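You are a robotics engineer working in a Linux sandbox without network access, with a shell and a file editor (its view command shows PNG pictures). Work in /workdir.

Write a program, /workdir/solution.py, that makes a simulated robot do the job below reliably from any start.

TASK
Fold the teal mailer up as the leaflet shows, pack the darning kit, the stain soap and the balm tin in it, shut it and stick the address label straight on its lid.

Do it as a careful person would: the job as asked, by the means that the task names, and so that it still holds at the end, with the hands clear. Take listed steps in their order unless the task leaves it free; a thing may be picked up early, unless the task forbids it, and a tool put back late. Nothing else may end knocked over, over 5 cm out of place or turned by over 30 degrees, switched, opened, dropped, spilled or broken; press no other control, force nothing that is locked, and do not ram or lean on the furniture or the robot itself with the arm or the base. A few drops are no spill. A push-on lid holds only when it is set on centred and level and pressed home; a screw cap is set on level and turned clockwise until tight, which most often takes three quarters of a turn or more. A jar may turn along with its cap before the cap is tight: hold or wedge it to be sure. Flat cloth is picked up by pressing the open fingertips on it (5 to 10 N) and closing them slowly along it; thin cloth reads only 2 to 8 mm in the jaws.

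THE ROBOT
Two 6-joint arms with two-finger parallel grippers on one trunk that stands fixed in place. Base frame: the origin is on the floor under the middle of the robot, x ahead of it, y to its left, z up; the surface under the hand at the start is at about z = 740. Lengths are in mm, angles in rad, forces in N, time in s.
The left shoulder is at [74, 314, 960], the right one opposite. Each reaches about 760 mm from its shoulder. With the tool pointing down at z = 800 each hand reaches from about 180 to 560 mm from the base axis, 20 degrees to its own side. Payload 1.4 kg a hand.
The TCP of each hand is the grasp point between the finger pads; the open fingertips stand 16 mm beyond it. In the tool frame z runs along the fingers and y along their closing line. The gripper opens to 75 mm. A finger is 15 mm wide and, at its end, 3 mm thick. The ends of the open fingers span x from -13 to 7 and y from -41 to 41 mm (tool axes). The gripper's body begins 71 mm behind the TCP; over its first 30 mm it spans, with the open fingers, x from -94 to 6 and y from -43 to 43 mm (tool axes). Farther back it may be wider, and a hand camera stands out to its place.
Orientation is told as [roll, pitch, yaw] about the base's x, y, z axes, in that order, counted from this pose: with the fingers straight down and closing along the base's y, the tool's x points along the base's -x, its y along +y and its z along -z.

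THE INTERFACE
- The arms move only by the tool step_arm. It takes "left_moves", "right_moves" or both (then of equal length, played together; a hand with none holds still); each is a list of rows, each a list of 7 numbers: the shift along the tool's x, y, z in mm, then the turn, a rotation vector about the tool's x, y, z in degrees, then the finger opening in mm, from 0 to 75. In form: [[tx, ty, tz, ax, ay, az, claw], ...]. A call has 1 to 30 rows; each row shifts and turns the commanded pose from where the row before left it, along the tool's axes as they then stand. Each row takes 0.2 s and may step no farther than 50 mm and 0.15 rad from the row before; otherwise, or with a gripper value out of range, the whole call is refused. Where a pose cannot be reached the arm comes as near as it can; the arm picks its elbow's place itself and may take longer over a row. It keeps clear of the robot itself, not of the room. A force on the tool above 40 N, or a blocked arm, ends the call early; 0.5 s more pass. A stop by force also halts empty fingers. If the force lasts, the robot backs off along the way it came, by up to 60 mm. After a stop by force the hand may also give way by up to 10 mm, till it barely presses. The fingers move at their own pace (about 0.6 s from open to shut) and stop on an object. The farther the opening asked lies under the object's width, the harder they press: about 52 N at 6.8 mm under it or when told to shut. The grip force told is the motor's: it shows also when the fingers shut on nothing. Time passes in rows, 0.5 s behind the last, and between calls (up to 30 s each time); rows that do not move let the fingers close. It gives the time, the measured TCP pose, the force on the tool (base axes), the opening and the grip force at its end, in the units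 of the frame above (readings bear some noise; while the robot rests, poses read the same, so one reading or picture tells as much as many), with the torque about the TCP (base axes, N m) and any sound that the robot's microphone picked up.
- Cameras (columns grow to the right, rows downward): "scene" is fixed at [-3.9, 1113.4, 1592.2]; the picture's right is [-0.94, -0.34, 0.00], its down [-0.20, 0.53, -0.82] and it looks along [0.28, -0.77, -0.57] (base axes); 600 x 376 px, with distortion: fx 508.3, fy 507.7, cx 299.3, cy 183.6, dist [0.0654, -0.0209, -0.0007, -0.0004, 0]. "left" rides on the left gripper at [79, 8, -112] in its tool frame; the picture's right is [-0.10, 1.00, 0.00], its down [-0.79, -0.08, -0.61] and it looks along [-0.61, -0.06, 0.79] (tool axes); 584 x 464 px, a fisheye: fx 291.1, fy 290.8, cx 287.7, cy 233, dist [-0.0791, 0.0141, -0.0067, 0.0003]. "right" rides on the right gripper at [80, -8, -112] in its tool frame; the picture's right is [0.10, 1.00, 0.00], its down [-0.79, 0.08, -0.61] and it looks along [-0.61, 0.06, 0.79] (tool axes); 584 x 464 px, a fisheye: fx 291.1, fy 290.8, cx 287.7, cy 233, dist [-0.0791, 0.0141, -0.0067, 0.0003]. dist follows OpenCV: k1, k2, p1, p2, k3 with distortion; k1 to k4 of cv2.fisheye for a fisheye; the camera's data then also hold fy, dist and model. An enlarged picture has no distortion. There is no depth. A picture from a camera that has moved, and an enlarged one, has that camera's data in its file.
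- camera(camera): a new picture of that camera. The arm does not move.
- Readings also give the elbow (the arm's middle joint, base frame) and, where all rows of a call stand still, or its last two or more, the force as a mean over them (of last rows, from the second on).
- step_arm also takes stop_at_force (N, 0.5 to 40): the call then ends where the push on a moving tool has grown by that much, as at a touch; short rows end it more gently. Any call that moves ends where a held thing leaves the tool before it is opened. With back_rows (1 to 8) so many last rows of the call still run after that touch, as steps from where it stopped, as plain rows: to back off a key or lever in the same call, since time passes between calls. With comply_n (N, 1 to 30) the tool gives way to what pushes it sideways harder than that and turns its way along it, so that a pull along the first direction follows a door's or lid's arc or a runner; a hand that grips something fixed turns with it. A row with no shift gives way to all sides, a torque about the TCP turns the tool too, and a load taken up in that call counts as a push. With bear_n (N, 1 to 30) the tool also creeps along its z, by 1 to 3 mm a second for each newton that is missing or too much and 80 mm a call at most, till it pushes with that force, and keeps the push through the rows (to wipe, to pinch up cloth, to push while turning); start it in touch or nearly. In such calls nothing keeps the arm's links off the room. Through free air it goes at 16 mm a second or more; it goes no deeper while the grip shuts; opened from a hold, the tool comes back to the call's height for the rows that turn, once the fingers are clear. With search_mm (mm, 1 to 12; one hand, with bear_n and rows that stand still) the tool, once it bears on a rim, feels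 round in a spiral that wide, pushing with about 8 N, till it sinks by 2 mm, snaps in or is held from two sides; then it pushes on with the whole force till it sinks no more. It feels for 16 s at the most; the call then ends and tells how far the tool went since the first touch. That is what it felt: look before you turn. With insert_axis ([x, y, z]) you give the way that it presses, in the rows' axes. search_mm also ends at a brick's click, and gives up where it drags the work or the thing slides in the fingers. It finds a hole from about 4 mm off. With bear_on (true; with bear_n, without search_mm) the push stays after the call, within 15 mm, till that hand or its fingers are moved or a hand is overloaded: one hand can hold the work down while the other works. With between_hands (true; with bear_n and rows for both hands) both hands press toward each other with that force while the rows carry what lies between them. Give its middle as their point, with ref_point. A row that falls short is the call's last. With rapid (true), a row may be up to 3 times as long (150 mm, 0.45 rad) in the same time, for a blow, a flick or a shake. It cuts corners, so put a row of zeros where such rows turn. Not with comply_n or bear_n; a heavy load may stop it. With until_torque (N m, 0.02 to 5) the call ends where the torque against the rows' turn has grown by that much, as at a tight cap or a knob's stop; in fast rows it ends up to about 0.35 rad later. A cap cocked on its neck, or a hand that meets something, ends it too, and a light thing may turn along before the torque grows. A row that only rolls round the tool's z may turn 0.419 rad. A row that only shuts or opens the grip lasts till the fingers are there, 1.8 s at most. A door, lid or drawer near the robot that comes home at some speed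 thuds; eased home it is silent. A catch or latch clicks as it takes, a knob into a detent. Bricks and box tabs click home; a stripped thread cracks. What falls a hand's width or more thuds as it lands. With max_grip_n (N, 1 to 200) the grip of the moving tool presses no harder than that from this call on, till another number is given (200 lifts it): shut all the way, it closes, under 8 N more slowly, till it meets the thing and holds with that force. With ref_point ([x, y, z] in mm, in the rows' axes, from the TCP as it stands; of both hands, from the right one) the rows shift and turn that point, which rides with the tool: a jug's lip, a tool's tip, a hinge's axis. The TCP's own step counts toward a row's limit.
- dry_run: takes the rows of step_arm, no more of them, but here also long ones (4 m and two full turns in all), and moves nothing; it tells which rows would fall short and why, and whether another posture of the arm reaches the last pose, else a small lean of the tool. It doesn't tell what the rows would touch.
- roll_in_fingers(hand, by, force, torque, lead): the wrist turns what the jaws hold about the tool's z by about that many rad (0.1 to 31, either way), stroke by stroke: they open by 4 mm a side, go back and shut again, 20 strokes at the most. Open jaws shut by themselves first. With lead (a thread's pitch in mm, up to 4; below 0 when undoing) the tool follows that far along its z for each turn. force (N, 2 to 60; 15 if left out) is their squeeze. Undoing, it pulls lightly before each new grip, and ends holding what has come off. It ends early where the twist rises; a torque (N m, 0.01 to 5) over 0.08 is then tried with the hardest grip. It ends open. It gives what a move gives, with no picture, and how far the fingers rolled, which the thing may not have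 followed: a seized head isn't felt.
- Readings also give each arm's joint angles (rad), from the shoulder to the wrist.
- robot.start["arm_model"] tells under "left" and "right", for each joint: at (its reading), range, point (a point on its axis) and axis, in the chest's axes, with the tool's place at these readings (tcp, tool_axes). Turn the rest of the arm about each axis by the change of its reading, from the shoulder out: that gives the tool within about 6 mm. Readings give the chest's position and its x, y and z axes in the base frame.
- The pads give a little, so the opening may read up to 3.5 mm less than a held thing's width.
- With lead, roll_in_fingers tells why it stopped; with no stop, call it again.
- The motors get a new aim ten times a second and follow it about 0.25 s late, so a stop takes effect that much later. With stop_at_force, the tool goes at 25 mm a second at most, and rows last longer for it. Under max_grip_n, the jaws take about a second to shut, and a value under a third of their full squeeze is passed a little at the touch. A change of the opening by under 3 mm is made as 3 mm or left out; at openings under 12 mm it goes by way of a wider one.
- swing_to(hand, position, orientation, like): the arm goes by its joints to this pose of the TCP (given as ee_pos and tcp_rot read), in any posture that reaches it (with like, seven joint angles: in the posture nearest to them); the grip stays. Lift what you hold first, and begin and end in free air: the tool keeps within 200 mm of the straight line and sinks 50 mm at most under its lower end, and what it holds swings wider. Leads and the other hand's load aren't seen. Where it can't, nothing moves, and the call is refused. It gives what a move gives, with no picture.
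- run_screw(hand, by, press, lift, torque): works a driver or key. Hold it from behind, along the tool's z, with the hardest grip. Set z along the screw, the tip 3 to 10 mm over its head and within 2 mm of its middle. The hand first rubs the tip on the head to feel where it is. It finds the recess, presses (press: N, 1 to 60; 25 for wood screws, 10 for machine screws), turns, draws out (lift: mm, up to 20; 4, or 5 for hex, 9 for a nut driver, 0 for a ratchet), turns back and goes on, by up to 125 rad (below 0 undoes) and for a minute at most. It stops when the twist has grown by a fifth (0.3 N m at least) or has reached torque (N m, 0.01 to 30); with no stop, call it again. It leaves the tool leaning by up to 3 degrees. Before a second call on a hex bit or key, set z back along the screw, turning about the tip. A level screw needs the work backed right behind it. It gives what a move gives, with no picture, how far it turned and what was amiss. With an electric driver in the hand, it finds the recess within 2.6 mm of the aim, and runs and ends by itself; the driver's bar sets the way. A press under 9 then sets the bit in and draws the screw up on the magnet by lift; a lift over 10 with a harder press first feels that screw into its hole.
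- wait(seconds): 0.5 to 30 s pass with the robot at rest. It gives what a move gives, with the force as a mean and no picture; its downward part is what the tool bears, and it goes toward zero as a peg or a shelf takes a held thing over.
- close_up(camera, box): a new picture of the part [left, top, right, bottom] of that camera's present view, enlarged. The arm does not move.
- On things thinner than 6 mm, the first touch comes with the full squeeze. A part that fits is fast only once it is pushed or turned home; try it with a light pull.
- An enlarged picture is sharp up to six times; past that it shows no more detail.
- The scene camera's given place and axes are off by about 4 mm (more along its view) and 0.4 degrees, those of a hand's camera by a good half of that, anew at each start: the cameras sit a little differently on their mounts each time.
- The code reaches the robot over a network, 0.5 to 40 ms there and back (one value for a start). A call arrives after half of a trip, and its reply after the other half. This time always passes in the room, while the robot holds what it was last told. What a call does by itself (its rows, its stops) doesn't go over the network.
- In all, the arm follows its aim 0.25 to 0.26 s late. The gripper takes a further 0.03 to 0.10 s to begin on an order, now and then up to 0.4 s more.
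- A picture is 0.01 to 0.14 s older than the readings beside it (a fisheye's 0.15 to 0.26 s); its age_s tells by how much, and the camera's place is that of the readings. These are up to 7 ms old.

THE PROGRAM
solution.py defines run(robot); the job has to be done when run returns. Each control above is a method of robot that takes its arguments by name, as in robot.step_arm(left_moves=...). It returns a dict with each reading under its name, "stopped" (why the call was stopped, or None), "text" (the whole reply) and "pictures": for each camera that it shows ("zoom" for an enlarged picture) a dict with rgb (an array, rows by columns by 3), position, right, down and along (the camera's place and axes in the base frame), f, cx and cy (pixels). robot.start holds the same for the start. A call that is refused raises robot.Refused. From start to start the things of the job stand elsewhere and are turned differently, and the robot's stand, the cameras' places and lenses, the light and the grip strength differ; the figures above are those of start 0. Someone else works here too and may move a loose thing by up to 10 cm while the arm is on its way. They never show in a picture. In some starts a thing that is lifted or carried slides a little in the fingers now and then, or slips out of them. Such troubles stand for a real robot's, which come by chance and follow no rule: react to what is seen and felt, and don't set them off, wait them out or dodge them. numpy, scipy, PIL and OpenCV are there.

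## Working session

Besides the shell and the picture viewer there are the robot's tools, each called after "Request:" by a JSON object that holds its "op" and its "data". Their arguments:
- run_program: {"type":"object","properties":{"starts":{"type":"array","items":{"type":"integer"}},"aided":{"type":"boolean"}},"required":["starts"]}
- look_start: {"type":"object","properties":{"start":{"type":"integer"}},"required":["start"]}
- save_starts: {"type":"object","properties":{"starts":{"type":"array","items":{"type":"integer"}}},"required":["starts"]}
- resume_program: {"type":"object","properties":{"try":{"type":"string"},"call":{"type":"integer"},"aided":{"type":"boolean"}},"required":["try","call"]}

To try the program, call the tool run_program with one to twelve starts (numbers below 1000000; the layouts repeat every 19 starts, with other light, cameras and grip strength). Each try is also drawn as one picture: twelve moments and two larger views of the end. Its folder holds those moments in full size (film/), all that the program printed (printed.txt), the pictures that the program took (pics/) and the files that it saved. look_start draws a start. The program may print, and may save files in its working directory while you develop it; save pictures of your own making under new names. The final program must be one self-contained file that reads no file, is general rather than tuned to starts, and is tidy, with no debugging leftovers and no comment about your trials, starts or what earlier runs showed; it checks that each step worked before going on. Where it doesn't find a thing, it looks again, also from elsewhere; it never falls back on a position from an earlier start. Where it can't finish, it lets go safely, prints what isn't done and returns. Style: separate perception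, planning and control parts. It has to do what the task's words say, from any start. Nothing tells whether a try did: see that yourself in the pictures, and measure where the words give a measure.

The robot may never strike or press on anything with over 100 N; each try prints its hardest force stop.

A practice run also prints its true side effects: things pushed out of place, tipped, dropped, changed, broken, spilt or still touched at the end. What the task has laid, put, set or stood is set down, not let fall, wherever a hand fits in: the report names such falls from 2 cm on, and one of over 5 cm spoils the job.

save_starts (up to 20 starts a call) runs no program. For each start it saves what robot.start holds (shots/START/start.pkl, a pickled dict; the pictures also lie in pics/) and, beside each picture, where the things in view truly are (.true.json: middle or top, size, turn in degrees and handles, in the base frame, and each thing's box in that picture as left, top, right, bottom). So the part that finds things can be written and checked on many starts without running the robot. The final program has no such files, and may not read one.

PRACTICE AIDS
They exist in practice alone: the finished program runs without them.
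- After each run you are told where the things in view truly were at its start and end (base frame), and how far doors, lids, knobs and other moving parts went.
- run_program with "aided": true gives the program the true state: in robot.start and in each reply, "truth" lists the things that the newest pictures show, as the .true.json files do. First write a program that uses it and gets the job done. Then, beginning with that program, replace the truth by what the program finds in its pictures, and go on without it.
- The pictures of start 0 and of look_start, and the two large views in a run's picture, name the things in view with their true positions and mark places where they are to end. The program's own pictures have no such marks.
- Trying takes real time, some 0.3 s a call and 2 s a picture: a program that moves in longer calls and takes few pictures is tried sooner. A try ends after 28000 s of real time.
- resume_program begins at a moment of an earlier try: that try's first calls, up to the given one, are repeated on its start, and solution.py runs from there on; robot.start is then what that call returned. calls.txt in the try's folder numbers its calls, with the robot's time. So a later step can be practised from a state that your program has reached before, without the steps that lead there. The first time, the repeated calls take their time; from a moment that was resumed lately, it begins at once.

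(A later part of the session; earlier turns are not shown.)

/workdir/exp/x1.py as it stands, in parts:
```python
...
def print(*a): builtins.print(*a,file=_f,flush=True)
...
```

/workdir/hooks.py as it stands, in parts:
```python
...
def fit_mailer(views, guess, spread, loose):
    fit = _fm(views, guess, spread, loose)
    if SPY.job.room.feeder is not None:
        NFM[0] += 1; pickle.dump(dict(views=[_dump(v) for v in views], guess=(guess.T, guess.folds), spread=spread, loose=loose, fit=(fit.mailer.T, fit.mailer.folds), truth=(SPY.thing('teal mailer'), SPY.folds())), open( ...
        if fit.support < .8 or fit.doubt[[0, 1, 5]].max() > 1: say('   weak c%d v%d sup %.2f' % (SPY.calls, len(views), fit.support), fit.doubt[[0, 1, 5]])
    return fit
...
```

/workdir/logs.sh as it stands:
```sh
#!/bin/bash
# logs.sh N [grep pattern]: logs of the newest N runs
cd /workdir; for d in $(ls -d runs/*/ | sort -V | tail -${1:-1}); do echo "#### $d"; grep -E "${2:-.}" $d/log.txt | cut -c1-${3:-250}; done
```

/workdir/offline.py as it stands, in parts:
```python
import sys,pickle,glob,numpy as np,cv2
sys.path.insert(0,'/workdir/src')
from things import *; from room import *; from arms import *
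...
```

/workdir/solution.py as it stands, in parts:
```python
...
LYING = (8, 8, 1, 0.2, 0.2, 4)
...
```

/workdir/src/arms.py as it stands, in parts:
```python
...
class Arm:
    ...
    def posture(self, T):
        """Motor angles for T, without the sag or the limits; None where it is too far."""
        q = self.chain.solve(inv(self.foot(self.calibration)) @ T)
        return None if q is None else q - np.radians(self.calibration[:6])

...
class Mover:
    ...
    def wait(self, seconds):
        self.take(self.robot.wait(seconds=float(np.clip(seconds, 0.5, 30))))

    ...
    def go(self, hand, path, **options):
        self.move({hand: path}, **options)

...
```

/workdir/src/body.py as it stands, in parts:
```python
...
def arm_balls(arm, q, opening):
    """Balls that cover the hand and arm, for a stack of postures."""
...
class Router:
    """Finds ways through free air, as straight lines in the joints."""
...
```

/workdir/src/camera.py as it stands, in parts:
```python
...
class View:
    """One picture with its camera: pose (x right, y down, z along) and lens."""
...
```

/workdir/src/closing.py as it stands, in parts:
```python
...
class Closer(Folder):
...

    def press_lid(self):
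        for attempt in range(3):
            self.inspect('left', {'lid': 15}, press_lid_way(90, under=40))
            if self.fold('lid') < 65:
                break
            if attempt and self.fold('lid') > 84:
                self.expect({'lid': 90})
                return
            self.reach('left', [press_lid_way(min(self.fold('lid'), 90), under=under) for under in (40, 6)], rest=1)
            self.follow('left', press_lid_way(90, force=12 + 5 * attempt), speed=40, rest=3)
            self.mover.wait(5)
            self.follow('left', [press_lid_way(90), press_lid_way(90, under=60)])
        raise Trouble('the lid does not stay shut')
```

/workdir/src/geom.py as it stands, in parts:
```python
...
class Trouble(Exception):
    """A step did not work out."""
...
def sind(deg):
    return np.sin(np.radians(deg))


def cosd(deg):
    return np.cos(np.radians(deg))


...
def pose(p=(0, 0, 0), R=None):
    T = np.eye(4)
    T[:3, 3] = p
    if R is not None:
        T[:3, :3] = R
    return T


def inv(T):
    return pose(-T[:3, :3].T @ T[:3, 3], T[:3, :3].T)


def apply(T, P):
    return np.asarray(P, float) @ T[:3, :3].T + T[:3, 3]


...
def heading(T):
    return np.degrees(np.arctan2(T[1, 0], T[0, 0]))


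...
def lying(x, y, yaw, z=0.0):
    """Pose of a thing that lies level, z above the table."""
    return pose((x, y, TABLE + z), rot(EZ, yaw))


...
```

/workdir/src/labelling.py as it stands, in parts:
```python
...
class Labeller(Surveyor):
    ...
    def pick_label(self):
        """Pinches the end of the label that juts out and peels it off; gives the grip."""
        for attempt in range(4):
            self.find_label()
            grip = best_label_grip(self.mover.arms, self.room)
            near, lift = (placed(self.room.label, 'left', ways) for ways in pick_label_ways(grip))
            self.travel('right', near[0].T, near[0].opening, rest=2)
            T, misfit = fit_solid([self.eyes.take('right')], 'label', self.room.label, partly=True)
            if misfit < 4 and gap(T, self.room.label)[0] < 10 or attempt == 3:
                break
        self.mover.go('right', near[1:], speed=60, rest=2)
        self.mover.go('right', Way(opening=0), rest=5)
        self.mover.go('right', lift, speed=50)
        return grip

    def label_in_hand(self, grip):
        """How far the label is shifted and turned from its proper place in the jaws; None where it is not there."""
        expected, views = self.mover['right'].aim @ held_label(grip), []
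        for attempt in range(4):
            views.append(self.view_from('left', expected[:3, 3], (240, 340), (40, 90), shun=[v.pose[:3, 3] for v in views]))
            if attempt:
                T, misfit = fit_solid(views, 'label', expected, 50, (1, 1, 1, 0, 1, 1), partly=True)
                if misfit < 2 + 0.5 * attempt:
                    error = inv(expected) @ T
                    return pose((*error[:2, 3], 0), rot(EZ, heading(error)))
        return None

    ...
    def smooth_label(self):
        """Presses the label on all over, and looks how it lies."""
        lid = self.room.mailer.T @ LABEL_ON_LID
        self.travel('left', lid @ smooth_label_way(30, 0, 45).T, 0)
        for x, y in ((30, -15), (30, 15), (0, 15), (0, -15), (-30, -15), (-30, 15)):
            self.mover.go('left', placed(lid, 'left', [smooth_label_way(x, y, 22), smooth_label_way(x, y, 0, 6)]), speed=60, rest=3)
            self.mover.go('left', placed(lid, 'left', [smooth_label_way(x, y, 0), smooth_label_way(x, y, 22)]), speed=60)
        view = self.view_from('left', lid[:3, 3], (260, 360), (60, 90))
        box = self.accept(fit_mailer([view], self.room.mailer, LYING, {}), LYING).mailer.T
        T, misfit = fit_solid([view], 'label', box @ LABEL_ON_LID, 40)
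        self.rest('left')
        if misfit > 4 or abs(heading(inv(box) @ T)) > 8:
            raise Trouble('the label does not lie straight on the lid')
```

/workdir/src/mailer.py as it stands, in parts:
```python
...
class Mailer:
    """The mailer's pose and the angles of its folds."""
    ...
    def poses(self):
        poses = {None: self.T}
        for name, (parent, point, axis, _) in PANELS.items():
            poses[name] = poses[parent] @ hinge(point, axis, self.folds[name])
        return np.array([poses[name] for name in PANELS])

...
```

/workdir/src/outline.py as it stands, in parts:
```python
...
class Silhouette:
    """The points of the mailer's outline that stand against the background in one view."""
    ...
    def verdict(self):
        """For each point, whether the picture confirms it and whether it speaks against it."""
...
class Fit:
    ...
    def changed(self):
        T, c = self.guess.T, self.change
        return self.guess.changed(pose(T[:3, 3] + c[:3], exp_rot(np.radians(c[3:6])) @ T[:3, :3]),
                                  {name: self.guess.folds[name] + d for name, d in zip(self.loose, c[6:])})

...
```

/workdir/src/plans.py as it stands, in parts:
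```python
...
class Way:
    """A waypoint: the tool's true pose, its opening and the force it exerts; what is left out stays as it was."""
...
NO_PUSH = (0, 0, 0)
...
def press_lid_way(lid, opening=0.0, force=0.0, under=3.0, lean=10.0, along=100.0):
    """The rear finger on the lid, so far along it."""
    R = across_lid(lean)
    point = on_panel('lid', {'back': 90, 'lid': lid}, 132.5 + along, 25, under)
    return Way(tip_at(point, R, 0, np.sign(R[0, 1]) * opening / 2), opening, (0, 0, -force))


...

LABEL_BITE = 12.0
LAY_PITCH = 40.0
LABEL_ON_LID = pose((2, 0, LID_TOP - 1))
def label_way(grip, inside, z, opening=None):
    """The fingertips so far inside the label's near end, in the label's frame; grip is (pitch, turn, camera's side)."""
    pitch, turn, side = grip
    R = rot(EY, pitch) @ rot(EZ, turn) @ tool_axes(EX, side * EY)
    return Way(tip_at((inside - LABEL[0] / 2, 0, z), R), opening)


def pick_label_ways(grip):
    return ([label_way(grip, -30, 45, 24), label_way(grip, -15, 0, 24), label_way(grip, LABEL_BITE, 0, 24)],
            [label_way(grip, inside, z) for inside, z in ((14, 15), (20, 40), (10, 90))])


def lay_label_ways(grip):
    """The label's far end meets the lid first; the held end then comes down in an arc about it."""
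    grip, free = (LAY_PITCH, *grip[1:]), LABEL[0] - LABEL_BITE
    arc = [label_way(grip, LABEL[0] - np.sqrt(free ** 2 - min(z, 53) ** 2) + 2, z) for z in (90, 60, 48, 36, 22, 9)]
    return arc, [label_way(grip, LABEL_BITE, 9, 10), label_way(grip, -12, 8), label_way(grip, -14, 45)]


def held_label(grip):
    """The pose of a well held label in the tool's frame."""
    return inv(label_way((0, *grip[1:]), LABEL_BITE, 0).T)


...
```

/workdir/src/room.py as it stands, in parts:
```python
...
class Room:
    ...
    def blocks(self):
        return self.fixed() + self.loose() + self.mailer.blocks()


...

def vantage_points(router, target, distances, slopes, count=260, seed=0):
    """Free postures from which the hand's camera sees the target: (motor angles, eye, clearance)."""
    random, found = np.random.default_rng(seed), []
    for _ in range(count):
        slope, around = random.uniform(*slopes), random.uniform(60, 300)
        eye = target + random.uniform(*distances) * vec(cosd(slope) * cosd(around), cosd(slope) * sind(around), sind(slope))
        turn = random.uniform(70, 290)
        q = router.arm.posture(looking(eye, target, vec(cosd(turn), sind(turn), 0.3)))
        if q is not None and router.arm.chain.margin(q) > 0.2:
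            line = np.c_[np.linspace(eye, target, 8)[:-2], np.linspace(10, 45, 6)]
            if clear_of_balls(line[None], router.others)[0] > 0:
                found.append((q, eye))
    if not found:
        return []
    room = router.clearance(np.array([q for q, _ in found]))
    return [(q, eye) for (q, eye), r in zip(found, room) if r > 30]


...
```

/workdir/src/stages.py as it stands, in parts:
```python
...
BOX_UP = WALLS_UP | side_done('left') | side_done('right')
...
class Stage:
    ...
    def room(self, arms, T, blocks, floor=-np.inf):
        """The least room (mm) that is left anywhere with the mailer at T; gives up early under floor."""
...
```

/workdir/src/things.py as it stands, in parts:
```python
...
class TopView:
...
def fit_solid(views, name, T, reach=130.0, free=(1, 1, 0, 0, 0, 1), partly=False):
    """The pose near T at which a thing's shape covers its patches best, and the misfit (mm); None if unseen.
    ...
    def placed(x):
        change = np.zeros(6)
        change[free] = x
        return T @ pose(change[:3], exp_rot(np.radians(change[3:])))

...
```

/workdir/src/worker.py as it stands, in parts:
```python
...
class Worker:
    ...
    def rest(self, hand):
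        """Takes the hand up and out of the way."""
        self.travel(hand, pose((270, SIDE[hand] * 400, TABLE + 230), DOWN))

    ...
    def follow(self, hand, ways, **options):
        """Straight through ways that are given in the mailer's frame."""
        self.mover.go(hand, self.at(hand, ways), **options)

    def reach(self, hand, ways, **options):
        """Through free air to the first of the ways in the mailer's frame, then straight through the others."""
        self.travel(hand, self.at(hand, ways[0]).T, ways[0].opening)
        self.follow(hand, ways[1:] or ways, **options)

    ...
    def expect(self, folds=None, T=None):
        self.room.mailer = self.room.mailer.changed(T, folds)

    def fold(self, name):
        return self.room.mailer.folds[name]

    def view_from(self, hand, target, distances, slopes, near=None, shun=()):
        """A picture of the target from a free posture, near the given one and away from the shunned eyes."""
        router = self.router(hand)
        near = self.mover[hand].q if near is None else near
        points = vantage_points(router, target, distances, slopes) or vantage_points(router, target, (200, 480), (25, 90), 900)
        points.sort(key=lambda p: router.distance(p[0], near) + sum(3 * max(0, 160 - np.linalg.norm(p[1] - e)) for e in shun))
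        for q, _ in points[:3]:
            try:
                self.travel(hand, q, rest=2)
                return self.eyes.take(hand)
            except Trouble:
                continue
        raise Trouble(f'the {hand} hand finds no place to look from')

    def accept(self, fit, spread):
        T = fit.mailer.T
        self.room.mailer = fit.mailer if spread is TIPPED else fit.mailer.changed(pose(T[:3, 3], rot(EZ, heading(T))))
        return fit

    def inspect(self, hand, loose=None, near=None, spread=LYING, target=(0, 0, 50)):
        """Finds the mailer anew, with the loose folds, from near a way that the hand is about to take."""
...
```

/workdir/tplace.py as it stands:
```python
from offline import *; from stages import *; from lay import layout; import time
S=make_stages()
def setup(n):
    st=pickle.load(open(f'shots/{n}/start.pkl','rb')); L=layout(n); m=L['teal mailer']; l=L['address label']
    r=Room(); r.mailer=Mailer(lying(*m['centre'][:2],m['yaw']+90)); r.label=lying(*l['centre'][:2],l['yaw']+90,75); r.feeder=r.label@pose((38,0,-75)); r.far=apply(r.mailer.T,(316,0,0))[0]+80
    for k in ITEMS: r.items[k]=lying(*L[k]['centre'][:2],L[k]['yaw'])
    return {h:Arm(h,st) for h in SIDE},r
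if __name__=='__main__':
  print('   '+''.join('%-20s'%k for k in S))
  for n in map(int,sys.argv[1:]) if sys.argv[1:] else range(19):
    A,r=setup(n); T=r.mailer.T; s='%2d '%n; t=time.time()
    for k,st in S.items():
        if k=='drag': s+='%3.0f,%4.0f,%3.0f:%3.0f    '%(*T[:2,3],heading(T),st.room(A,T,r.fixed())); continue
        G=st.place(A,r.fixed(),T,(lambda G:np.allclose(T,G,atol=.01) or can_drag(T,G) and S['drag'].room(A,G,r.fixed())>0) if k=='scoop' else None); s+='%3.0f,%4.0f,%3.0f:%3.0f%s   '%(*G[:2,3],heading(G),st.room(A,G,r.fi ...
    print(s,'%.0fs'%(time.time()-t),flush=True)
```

```bash
cd /workdir && cat offline.py; cat > /tmp/lk.py <<'E'
import sys; sys.path.insert(0,'/workdir')
from offline import *
import cv2
def undump(d):
    v=View.__new__(View); v.name=d['name']; v.rgb=d['rgb']; v.height,v.width=v.rgb.shape[:2]; v.pose=d['pose']; v.f=d['f']; v.centre=d['centre']; v.dist=d['dist']; v.fisheye=d['fisheye']; v.clear=np.float32(d['clear']); v.table=d.get('table')
    v.red,g,b=cv2.split(v.rgb.astype(np.float32)); v.teal=np.minimum(1-(v.red+4)/((g+b)/2+4),2*(g+4)/(b+4)-1.25); return v
def draw(v,m,k=2):
    im=cv2.resize(v.rgb,None,fx=k,fy=k); o=Silhouette(v,m.poses()); hit,miss=o.verdict()
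    for p,h,x in zip(o.uv,hit,miss): cv2.circle(im,tuple(np.int32((p+.5)*k)),2,(0,255,0) if h else (255,0,0) if x else (255,255,0),-1)
    c=np.int32(o.uv.mean(0)*k); x0,y0=np.clip(c-260,0,None); return cv2.resize(im[y0:y0+520,x0:x0+520],(520,520))
if __name__=='__main__':
    rows=[]
    for f in sys.argv[1:]:
        d=pickle.load(open(f,'rb')); V=[undump(x) for x in d['views']]; fit=Mailer(*d['fit']); tr=fit.changed(d['truth'][0],d['truth'][1])
        rows.append(np.hstack([draw(V[-1],fit),draw(V[-1],tr)]))
    cv2.imwrite('/workdir/v/a.png',np.vstack(rows)[...,::-1])
E
cp /tmp/lk.py lk.py; python3 lk.py runs/096_start9/look318.pkl
```

```text
import sys,pickle,glob,numpy as np,cv2
sys.path.insert(0,'/workdir/src')
from things import *; from room import *; from arms import *
np.set_printoptions(precision=1,suppress=True,linewidth=220)
def view_of(d,table=None):
    v=View(dict(rgb=d['rgb'],right=d['pose'][:3,0],down=d['pose'][:3,1],along=d['pose'][:3,2],position=d['pose'][:3,3],f=d['f'][0],fy=d['f'][1],cx=d['centre'][0],cy=d['centre'][1],dist=d['dist'],model='fisheye' if d['fisheye'] else ''))
    v.clear=np.float32(d['clear']); v.name=d['name']; v.table=None if table is None else table.get(v.name); return v
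def rundir(n): return glob.glob('/workdir/runs/%03d_*'%n)[0]
```

View /workdir/v/a.png

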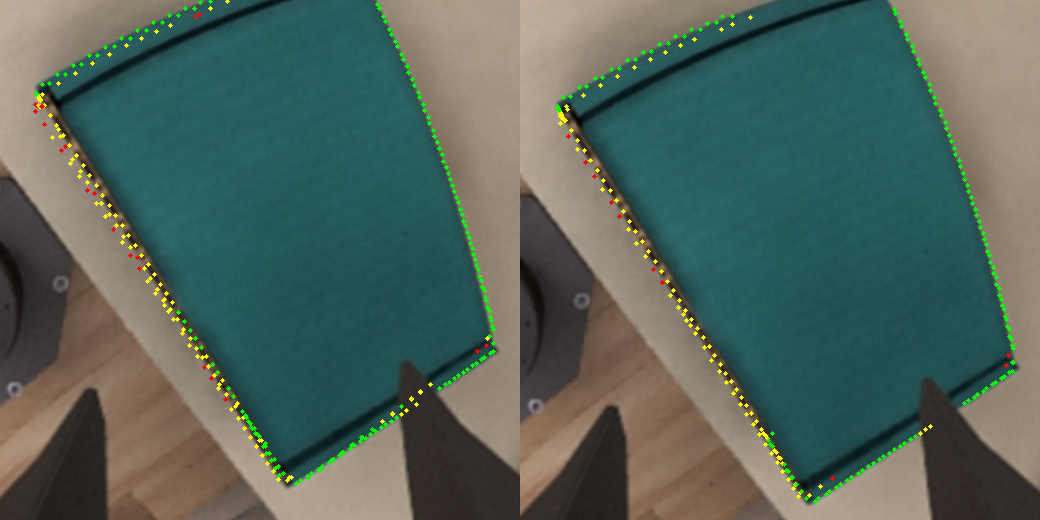

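```bash
cd /workdir && python3 - <<'E'
p='src/closing.py'; s=open(p).read()
old=s[s.index("    def press_lid(self)"):]
new='''    def press_lid(self):
        self.inspect('left', {'lid': 15}, press_lid_way(90, under=40))
        if self.fold('lid') < 70:
            raise Trouble('the tuck flap has not gone into the box')
        self.reach('left', [press_lid_way(90, under=under) for under in (45, 12, -3)], speed=60, rest=1)
        self.mover.go('left', Way(push=(0, 0, -9)), rest=3)
        self.mover.wait(10)
        self.follow('left', [Way(push=NO_PUSH), press_lid_way(90, under=60)])
        self.expect({'lid': 90})
'''
s=s.replace(old,new); open(p,'w').write(s)
E
python3 build.py dev
```

```text
2483 lines
```

Request:
{"op": "resume_program", "data": {"try": "093_start9", "call": 304, "aided": true}}

```text
start 9: the program ran to its end; ended at 770 s after 34 calls; force stops 0; side effects: cp kit broken; cp label is still touched; picture: runs/097_start9/film.png
truly, at the start (base frame, mm): teal mailer middle [436.0, 37.0, 741.0], turned -104.0 degrees; darning kit middle [434.0, 381.0, 748.0], turned -53.0 degrees; teal mailer inside top [440.0, 36.0, 743.0], turned -104.0 degrees; stain soap middle [655.0, 276.0, 748.0], turned -172.0 degrees; balm tin middle [629.0, 367.0, 748.0], turned 85.0 degrees; address label middle [432.0, -355.0, 815.0], turned -90.0 degrees; teal mailer left front ear middle [373.0, 185.0, 741.0], turned to -0.0 degrees (shut 90.0, open 0.0); label feeder middle [470.0, -354.0, 777.0], turned -90.0 degrees; teal mailer left wall top middle [478.0, 207.0, 741.0], turned to 0.0 degrees (shut 90.0, open 0.0); teal mailer left inner wall middle [486.0, 243.0, 741.0], turned to 0.0 degrees (shut 90.0, open 0.0);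 teal mailer left outer wall middle [469.0, 171.0, 741.0], turned to 0.0 degrees (shut 90.0, open 0.0); teal mailer front wall middle [341.0, 60.0, 741.0], turned to 0.0 degrees (shut 90.0, open 0.0); teal mailer right inner wall middle [385.0, -168.0, 741.0], turned to 0.0 degrees (shut 90.0, open 0.0); teal mailer left back ear middle [560.0, 139.0, 741.0], turned to 0.0 degrees (shut 90.0, open 0.0); teal mailer right wall top middle [394.0, -133.0, 741.0], turned to 0.0 degrees (shut 90.0, open 0.0); teal mailer right front ear middle [311.0, -65.0, 741.0], turned to -0.0 degrees (shut 90.0, open 0.0)
truly, at the end (base frame, mm): address label middle [416.0, 29.0, 866.0], turned -90.0 degrees; teal mailer lid middle [394.0, 34.0, 807.0], turned to 91.5 degrees (shut 90.0, open 0.0); teal mailer left wall top middle [398.0, 134.0, 810.0], turned to 83.9 degrees (shut 90.0, open 0.0); teal mailer tuck flap middle [332.0, 37.0, 774.0], turned to 88.1 degrees (shut 90.0, open 0.0); teal mailer front wall middle [329.0, 37.0, 775.0], turned to 89.4 degrees (shut 90.0, open 0.0); teal mailer right wall top middle [388.0, -66.0, 810.0], turned to 89.1 degrees (shut 90.0, open 0.0); teal mailer right lid wing middle [390.0, -52.0, 782.0], turned to 103.2 degrees (shut 90.0, open 0.0); teal mailer left outer wall middle [398.0, 137.0, 776.0], turned to 89.6 degrees (shut 90.0, open 0.0); teal mailer left lid wing middle [398.0, 120.0, 782.0], turned to 102.5 degrees (shut 90.0, open 0.0); teal mailer left inner wall middle [398.0, 130.0, 777.0], turned to 95.4 degrees (shut 90.0, open 0.0); teal mailer back wall middle [457.0, 31.0, 776.0], turned to 90.6 degrees (shut 90.0, open 0.0); teal mailer right inner wall middle [388.0, -62.0, 776.0], turned to 90.3 degrees (shut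 90.0, open 0.0); teal mailer right front ear middle [353.0, -64.0, 775.0], turned to 89.6 degrees (shut 90.0, open 0.0); teal mailer right outer wall middle [388.0, -69.0, 776.0], turned to 89.6 degrees (shut 90.0, open 0.0); label feeder middle [470.0, -355.0, 777.0], turned -89.0 degrees
truly, parts that move: teal mailer left front ear turns from 90 (shut) to 0 (open) degrees: -0 at the start, -0 to 89.6 on the way, 89.6 at the end; teal mailer left wall top turns from 90 (shut) to 0 (open) degrees: 0 at the start, 0 to 83.9 on the way, 83.9 at the end; teal mailer left inner wall turns from 90 (shut) to 0 (open) degrees: 0 at the start, 0 to 95.4 on the way, 95.4 at the end; teal mailer left outer wall turns from 90 (shut) to 0 (open) degrees: 0 at the start, 0 to 89.6 on the way, 89.6 at the end; teal mailer front wall turns from 90 (shut) to 0 (open) degrees: 0 at the start, 0 to 89.5 on the way, 89.4 at the end; teal mailer right inner wall turns from 90 (shut) to 0 (open) degrees: 0 at the start, 0 to 90.3 on the way, 90.3 at the end; teal mailer left back ear turns from 90 (shut) to 0 (open) degrees: 0 at the start, 0 to 0 on the way, 0 at the end; teal mailer right wall top turns from 90 (shut) to 0 (open) degrees: 0 at the start, 0 to 89.2 on the way, 89.1 at the end
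```

```bash
cd /workdir && ./logs.sh 1 . 300 | tail -n +10 | sed 's/ t0 .*//'
```

```text
    @2302 c315 l tip[-43.  28. 115.] lag[-5.  4. -8.] a2 w75.0 397,32,-3
  fit2 c318 v1 sup 0.85 n165 err [ 0.8 -0.2 -0.5] 0 L83~1/91 14<inspect:1800<press_lid:2308<shut_
    @2305 c320 l tip[-42.  27.  70.] lag[-6.  2.  3.] a1 w0.0 397,32,-3
    @2305 c321 l tip[-42.  28.  69.] lag[-6.  3.  3.] a2 w0.0 397,32,-3
    @2305 c323 l tip[-42.  28. 121.] lag[-7.  4. -8.] a2 w0.0 397,32,-3
== 19 stick_label call 323 t=746 TRUE 397,32,-3
  label c326 misfit 0.7 (array([-0.5, -0.8,  0. ]), array([ 0. ,  0. , -0.5]), array([ 431., -356.,  815.]), np.float64(-0.7)) true [(array([ 434., -358.,  816.]), np.float64(-0.3), 0)] fit_solid:56<find_label:2323<pick_label:
  label c328 misfit 0.3 (array([ 1.6, -0.1,  0. ]), array([0. , 0. , 1.1]), array([ 432., -356.,  815.]), np.float64(0.3)) true [(array([ 434., -358.,  816.]), np.float64(-0.3), 0)] fit_solid:56<pick_label:2333<stick_label
    @2356 c329 r tip[  21. -387.   77.] lag[-2. -1.  2.] a1 w23.8 397,32,-3
    @2356 c330 r tip[  21. -390.   83.] lag[-2. -4.  8.] a3 w1.1 397,32,-3
    @2356 c331 r tip[  20. -387.  165.] lag[-1. -1. -0.] a1 w0.0 397,32,-3
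  fit3 c333 v1 sup 0.96 n262 err [ 1.1 -1.6 -0. ] -0  14<inspect:1800<stick_label:2357<_ru
    @2361 c335 r tip[ -6.  -4. 155.] lag[ 1. -3. -4.] a1 w0.0 397,32,-3
FAIL Trouble('the left hand finds no place to look from') [('stick_label', 2362), ('label_in_hand', 2345), ('view_from', 1779)] call 335 TRUE 397,32,-3
```

```bash
cd /workdir && python3 - <<'E'
p='src/room.py'; s=open(p).read()
s=s.replace('''def vantage_points(router, target, distances, slopes, count=260, seed=0):
    """Free postures from which the hand's camera sees the target: (motor angles, eye, clearance)."""''','''def vantage_points(router, target, distances, slopes, count=260, seed=0, size=45.0):
    """Free postures from which the hand's camera sees a target of that size past the other arm: (motor angles, eye)."""''')
s=s.replace("np.linspace(10, 45, 6)]","np.linspace(10, size, 6)]"); open(p,'w').write(s)
p='src/worker.py'; s=open(p).read()
s=s.replace("near=None, shun=()):","near=None, shun=(), size=45.0):")
s=s.replace("        points = vantage_points(router, target, distances, slopes) or vantage_points(router, target, (200, 480), (25, 90), 900)\n",
"""        points = (vantage_points(router, target, distances, slopes, size=size)
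                  or vantage_points(router, target, (200, 480), (25, 90), 900, size=size))
""")
open(p,'w').write(s)
E
cat > /tmp/tl.py <<'E'
import sys; sys.path.insert(0,'/workdir'); 
from tplace import *
A,r=setup(9); r.mailer=Mailer(lying(397,32,-3),BOX_UP|{'lid':90,'tuck':90,'left wing':90,'right wing':90}); r.items={}
lid=r.mailer.T@LABEL_ON_LID
for g in ((47,-10,-1),(47,-30,-1),(47,20,-1),(47,40,1)):
    w=placed(lid,'left',lay_label_ways(g)[0])[0]; q=A['right'].posture(w.T); R=Router(A['left'],0,arm_balls(A['right'],q,0),r.blocks()); E=w.T@held_label(g)
    for size in (45,20,10):
        P=vantage_points(R,E[:3,3],(240,340),(25,90),size=size); print(g,size,len(P),[np.round(apply(inv(E),e)) for _,e in P[:5]])
E
python3 /tmp/tl.py
```

```text
(47, -10, -1) 45 1 [array([-142.,  200.,  178.])]
(47, -10, -1) 20 13 [array([-142.,  200.,  178.]), array([-242.,   -3.,  165.]), array([-201.,  220.,  137.]), array([-208.,   54.,  142.]), array([-166.,  228.,  132.])]
(47, -10, -1) 10 15 [array([-142.,  200.,  178.]), array([-242.,   -3.,  165.]), array([-201.,  220.,  137.]), array([-208.,   54.,  142.]), array([-166.,  228.,  132.])]Traceback (most recent call last):
  File "/tmp/tl.py", line 6, in <module>
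    w=placed(lid,'left',lay_label_ways(g)[0])[0]; q=A['right'].posture(w.T); R=Router(A['left'],0,arm_balls(A['right'],q,0),r.blocks()); E=w.T@held_label(g)
                                                                                                  ~~~~~~~~~^^^^^^^^^^^^^^^^
  File "/workdir/src/body.py", line 25, in arm_balls
    T, P, A = arm.chain.frames(np.atleast_2d(q) + np.radians(arm.calibration[:6]))
                               ~~~~~~~~~~~~~~~~~^~~~~~~~~~~~~~~~~~~~~~~~~~~~~~~~~
TypeError: unsupported operand type(s) for +: 'NoneType' and 'float'
```

```bash
cd /workdir && python3 - <<'E'
p='src/labelling.py'; s=open(p).read()
s=s.replace("views.append(self.view_from('left', expected[:3, 3], (240, 340), (40, 90), shun=[v.pose[:3, 3] for v in views]))",
"""seen_from = [view.pose[:3, 3] for view in views]
            views.append(self.view_from('left', expected[:3, 3], (220, 340), (35, 90), shun=seen_from, size=20))""")
open(p,'w').write(s)
E
python3 build.py dev
```

```text
2485 lines
```

Request:
{"op": "resume_program", "data": {"try": "097_start9", "call": 323, "aided": true}}

```text
start 9: the program ran to its end; ended at 823 s after 39 calls; force stops 0; side effects: cp kit broken; picture: runs/098_start9/film.png
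truly, at the start (base frame, mm): teal mailer middle [436.0, 37.0, 741.0], turned -104.0 degrees; darning kit middle [434.0, 381.0, 748.0], turned -53.0 degrees; teal mailer inside top [440.0, 36.0, 743.0], turned -104.0 degrees; stain soap middle [655.0, 276.0, 748.0], turned -172.0 degrees; balm tin middle [629.0, 367.0, 748.0], turned 85.0 degrees; address label middle [432.0, -355.0, 815.0], turned -90.0 degrees; teal mailer left front ear middle [373.0, 185.0, 741.0], turned to -0.0 degrees (shut 90.0, open 0.0); label feeder middle [470.0, -354.0, 777.0], turned -90.0 degrees; teal mailer left wall top middle [478.0, 207.0, 741.0], turned to 0.0 degrees (shut 90.0, open 0.0); teal mailer left inner wall middle [486.0, 243.0, 741.0], turned to 0.0 degrees (shut 90.0, open 0.0); teal mailer left outer wall middle [469.0, 171.0, 741.0], turned to 0.0 degrees (shut 90.0, open 0.0); teal mailer front wall middle [341.0, 60.0, 741.0], turned to 0.0 degrees (shut 90.0, open 0.0); teal mailer right inner wall middle [385.0, -168.0, 741.0], turned to 0.0 degrees (shut 90.0, open 0.0); teal mailer left back ear middle [560.0, 139.0, 741.0], turned to 0.0 degrees (shut 90.0, open 0.0); teal mailer right wall top middle [394.0, -133.0, 741.0], turned to 0.0 degrees (shut 90.0, open 0.0); teal mailer right front ear middle [311.0, -65.0, 741.0], turned to -0.0 degrees (shut 90.0, open 0.0)
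truly, at the end (base frame, mm): address label middle [390.0, 36.0, 809.0], turned -92.0 degrees; label feeder middle [470.0, -354.0, 777.0], turned -90.0 degrees; teal mailer left wall top middle [397.0, 134.0, 810.0], turned to 83.9 degrees (shut 90.0, open 0.0); teal mailer left outer wall middle [398.0, 137.0, 776.0], turned to 89.6 degrees (shut 90.0, open 0.0); teal mailer left inner wall middle [397.0, 130.0, 777.0], turned to 95.5 degrees (shut 90.0, open 0.0); teal mailer right wall top middle [388.0, -67.0, 810.0], turned to 89.1 degrees (shut 90.0, open 0.0); teal mailer right front ear middle [352.0, -65.0, 775.0], turned to 89.6 degrees (shut 90.0, open 0.0); teal mailer right outer wall middle [388.0, -70.0, 776.0], turned to 89.6 degrees (shut 90.0, open 0.0); teal mailer right inner wall middle [388.0, -63.0, 776.0], turned to 90.3 degrees (shut 90.0, open 0.0); teal mailer right lid wing middle [389.0, -53.0, 782.0], turned to 103.2 degrees (shut 90.0, open 0.0); teal mailer front wall middle [328.0, 37.0, 775.0], turned to 89.4 degrees (shut 90.0, open 0.0); teal mailer tuck flap middle [331.0, 36.0, 774.0], turned to 88.4 degrees (shut 90.0, open 0.0); teal mailer lid middle [393.0, 33.0, 807.0], turned to 91.2 degrees (shut 90.0, open 0.0)
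truly, parts that move: teal mailer left front ear turns from 90 (shut) to 0 (open) degrees: -0 at the start, -0 to -0 on the way, -0 at the end; teal mailer left wall top turns from 90 (shut) to 0 (open) degrees: 0 at the start, 0 to 83.9 on the way, 83.9 at the end; teal mailer left inner wall turns from 90 (shut) to 0 (open) degrees: 0 at the start, 0 to 95.5 on the way, 95.5 at the end; teal mailer left outer wall turns from 90 (shut) to 0 (open) degrees: 0 at the start, 0 to 89.6 on the way, 89.6 at the end; teal mailer front wall turns from 90 (shut) to 0 (open) degrees: 0 at the start, 0 to 89.5 on the way, 89.4 at the end; teal mailer right inner wall turns from 90 (shut) to 0 (open) degrees: 0 at the start, 0 to 90.3 on the way, 90.3 at the end; teal mailer left back ear turns from 90 (shut) to 0 (open) degrees: 0 at the start, 0 to 0 on the way, 0 at the end; teal mailer right wall top turns from 90 (shut) to 0 (open) degrees: 0 at the start, 0 to 89.2 on the way, 89.1 at the end
```

```bash
cd /workdir && ./logs.sh 1 . 300 | sed 's/ t0 .*//; s/array//g; s/np.float64//g'
```

```text
#### runs/098_start9/
== 19 stick_label call 323 t=746 TRUE 397,32,-3
  label c326 misfit 0.5 (([ 0.9, -0.3,  0. ]), ([0. , 0. , 0.1]), ([ 432., -355.,  815.]), (-0.2)) true [(([ 434., -358.,  816.]), (-0.3), 0)] fit_solid:56<find_label:2324<pick_label:
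  label c328 misfit 0.3 (([ 0.2, -0.8,  0. ]), ([0. , 0. , 0.7]), ([ 432., -356.,  815.]), (0.4)) true [(([ 434., -358.,  816.]), (-0.3), 0)] fit_solid:56<pick_label:2334<stick_label
    @2358 c329 r tip[  22. -387.   77.] lag[-3. -1.  2.] a1 w23.8 397,32,-3
    @2358 c330 r tip[  33. -387.   92.] lag[ 9. -1. 17.] a4 w0.2 397,32,-3
    @2358 c331 r tip[  21. -388.  165.] lag[-1. -2.  0.] a1 w0.2 397,32,-3
  fit1 c333 v1 sup 0.96 n258 err [ 0.9 -1.6 -0.1] -0  14<inspect:1801<stick_label:2359<_ru
    @2363 c335 r tip[ -6.  -5. 156.] lag[ 1. -3. -3.] a1 w0.2 397,32,-3
  label c339 misfit 1.1 (([11.8, -8.3, -8.6]), ([-0. ,  6. , -1.1]), ([418.,  20., 863.]), (-5.0)) true [(([417.,  24., 870.]), (-2.3), 47)] fit_solid:56<label_in_hand:2349<stick_la
    @2373 c341 r tip[-35.   5.  86.] lag[ 2. -1. -0.] a1 w0.2 397,32,-3
    @2374 c342 l tip[28. 11. 75.] lag[-5.  4.  6.] a1 w0.0 397,31,-3
    @2375 c343 r tip[-37.   5.  85.] lag[ 2. -2. -1.] a1 w10.2 397,31,-3
    @2376 c344 r tip[-65.   4. 115.] lag[ 0. -3. -7.] a1 w10.2 397,31,-3
    @2377 c345 l tip[25.  9. 99.] lag[ -8.   2. -10.] a2 w0.0 397,31,-3
== 20 smooth_label call 346 t=794 TRUE 397,31,-3
   weak c361 v1 sup 0.67 [0.4 0.4 0.2]
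  fit2 c361 v1 sup 0.67 n138 err [ 3.9  1.1 -0.2] 0  14<smooth_label:2388<_run_code:88<_r
  label c361 misfit 0.9 (([-7.9,  2.3,  0. ]), ([-0. ,  0. ,  1.2]), ([395.,  34., 809.]), (-1.9)) true [(([394.,  34., 810.]), (-2.3), 2)] fit_solid:56<smooth_label:2389<_run_code
== END call 362 t=823 cpu 2 TRUE 397,31,-3
```

```bash
cd /workdir && python3 - <<'E'
p='src/plans.py'; s=open(p).read()
old=s[s.index('def pick_label_ways'):s.index('def lay_label_ways')]
new='''def pick_label_ways(grip):
    """The ways to the label, those on which the shutting jaws bend its end up, and those that peel it off."""
    bent = 30 - LABEL_BITE
    return ([label_way(grip, -30, 45, 30), label_way(grip, -15, 0, 30), label_way(grip, 15, 0, 30)],
            [label_way(grip, 30 - bent * cosd(grip[0]), bent * sind(grip[0]) - 2, 6), Way(opening=0)],
            [label_way(grip, inside, z) for inside, z in ((24, 25), (32, 48), (25, 90))])


'''
s=s.replace(old,new).replace("LABEL_BITE = 12.0","LABEL_BITE = 14.0"); open(p,'w').write(s)
p='src/labelling.py'; s=open(p).read()
s=s.replace("near, lift = (placed","near, pinch, lift = (placed")
s=s.replace("self.mover.go('right', Way(opening=0), rest=5)","self.mover.go('right', pinch, speed=15, rest=4)")
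s=s.replace("""        view = self.view_from('left', lid[:3, 3], (260, 360), (60, 90))
        box = self.accept(fit_mailer([view], self.room.mailer, LYING, {}), LYING).mailer.T
        T, misfit = fit_solid([view], 'label', box @ LABEL_ON_LID, 40)
        self.rest('left')
        if misfit > 4 or abs(heading(inv(box) @ T)) > 8:""","""        T, misfit = fit_solid([self.view_from('left', lid[:3, 3], (260, 360), (60, 90))], 'label', lid, 40)
        self.rest('left')
        if misfit > 4 or abs(heading(inv(lid) @ T)) > 8:""")
open(p,'w').write(s)
E
echo "" > verbose.txt; python3 build.py dev
```

```text
2486 lines
```

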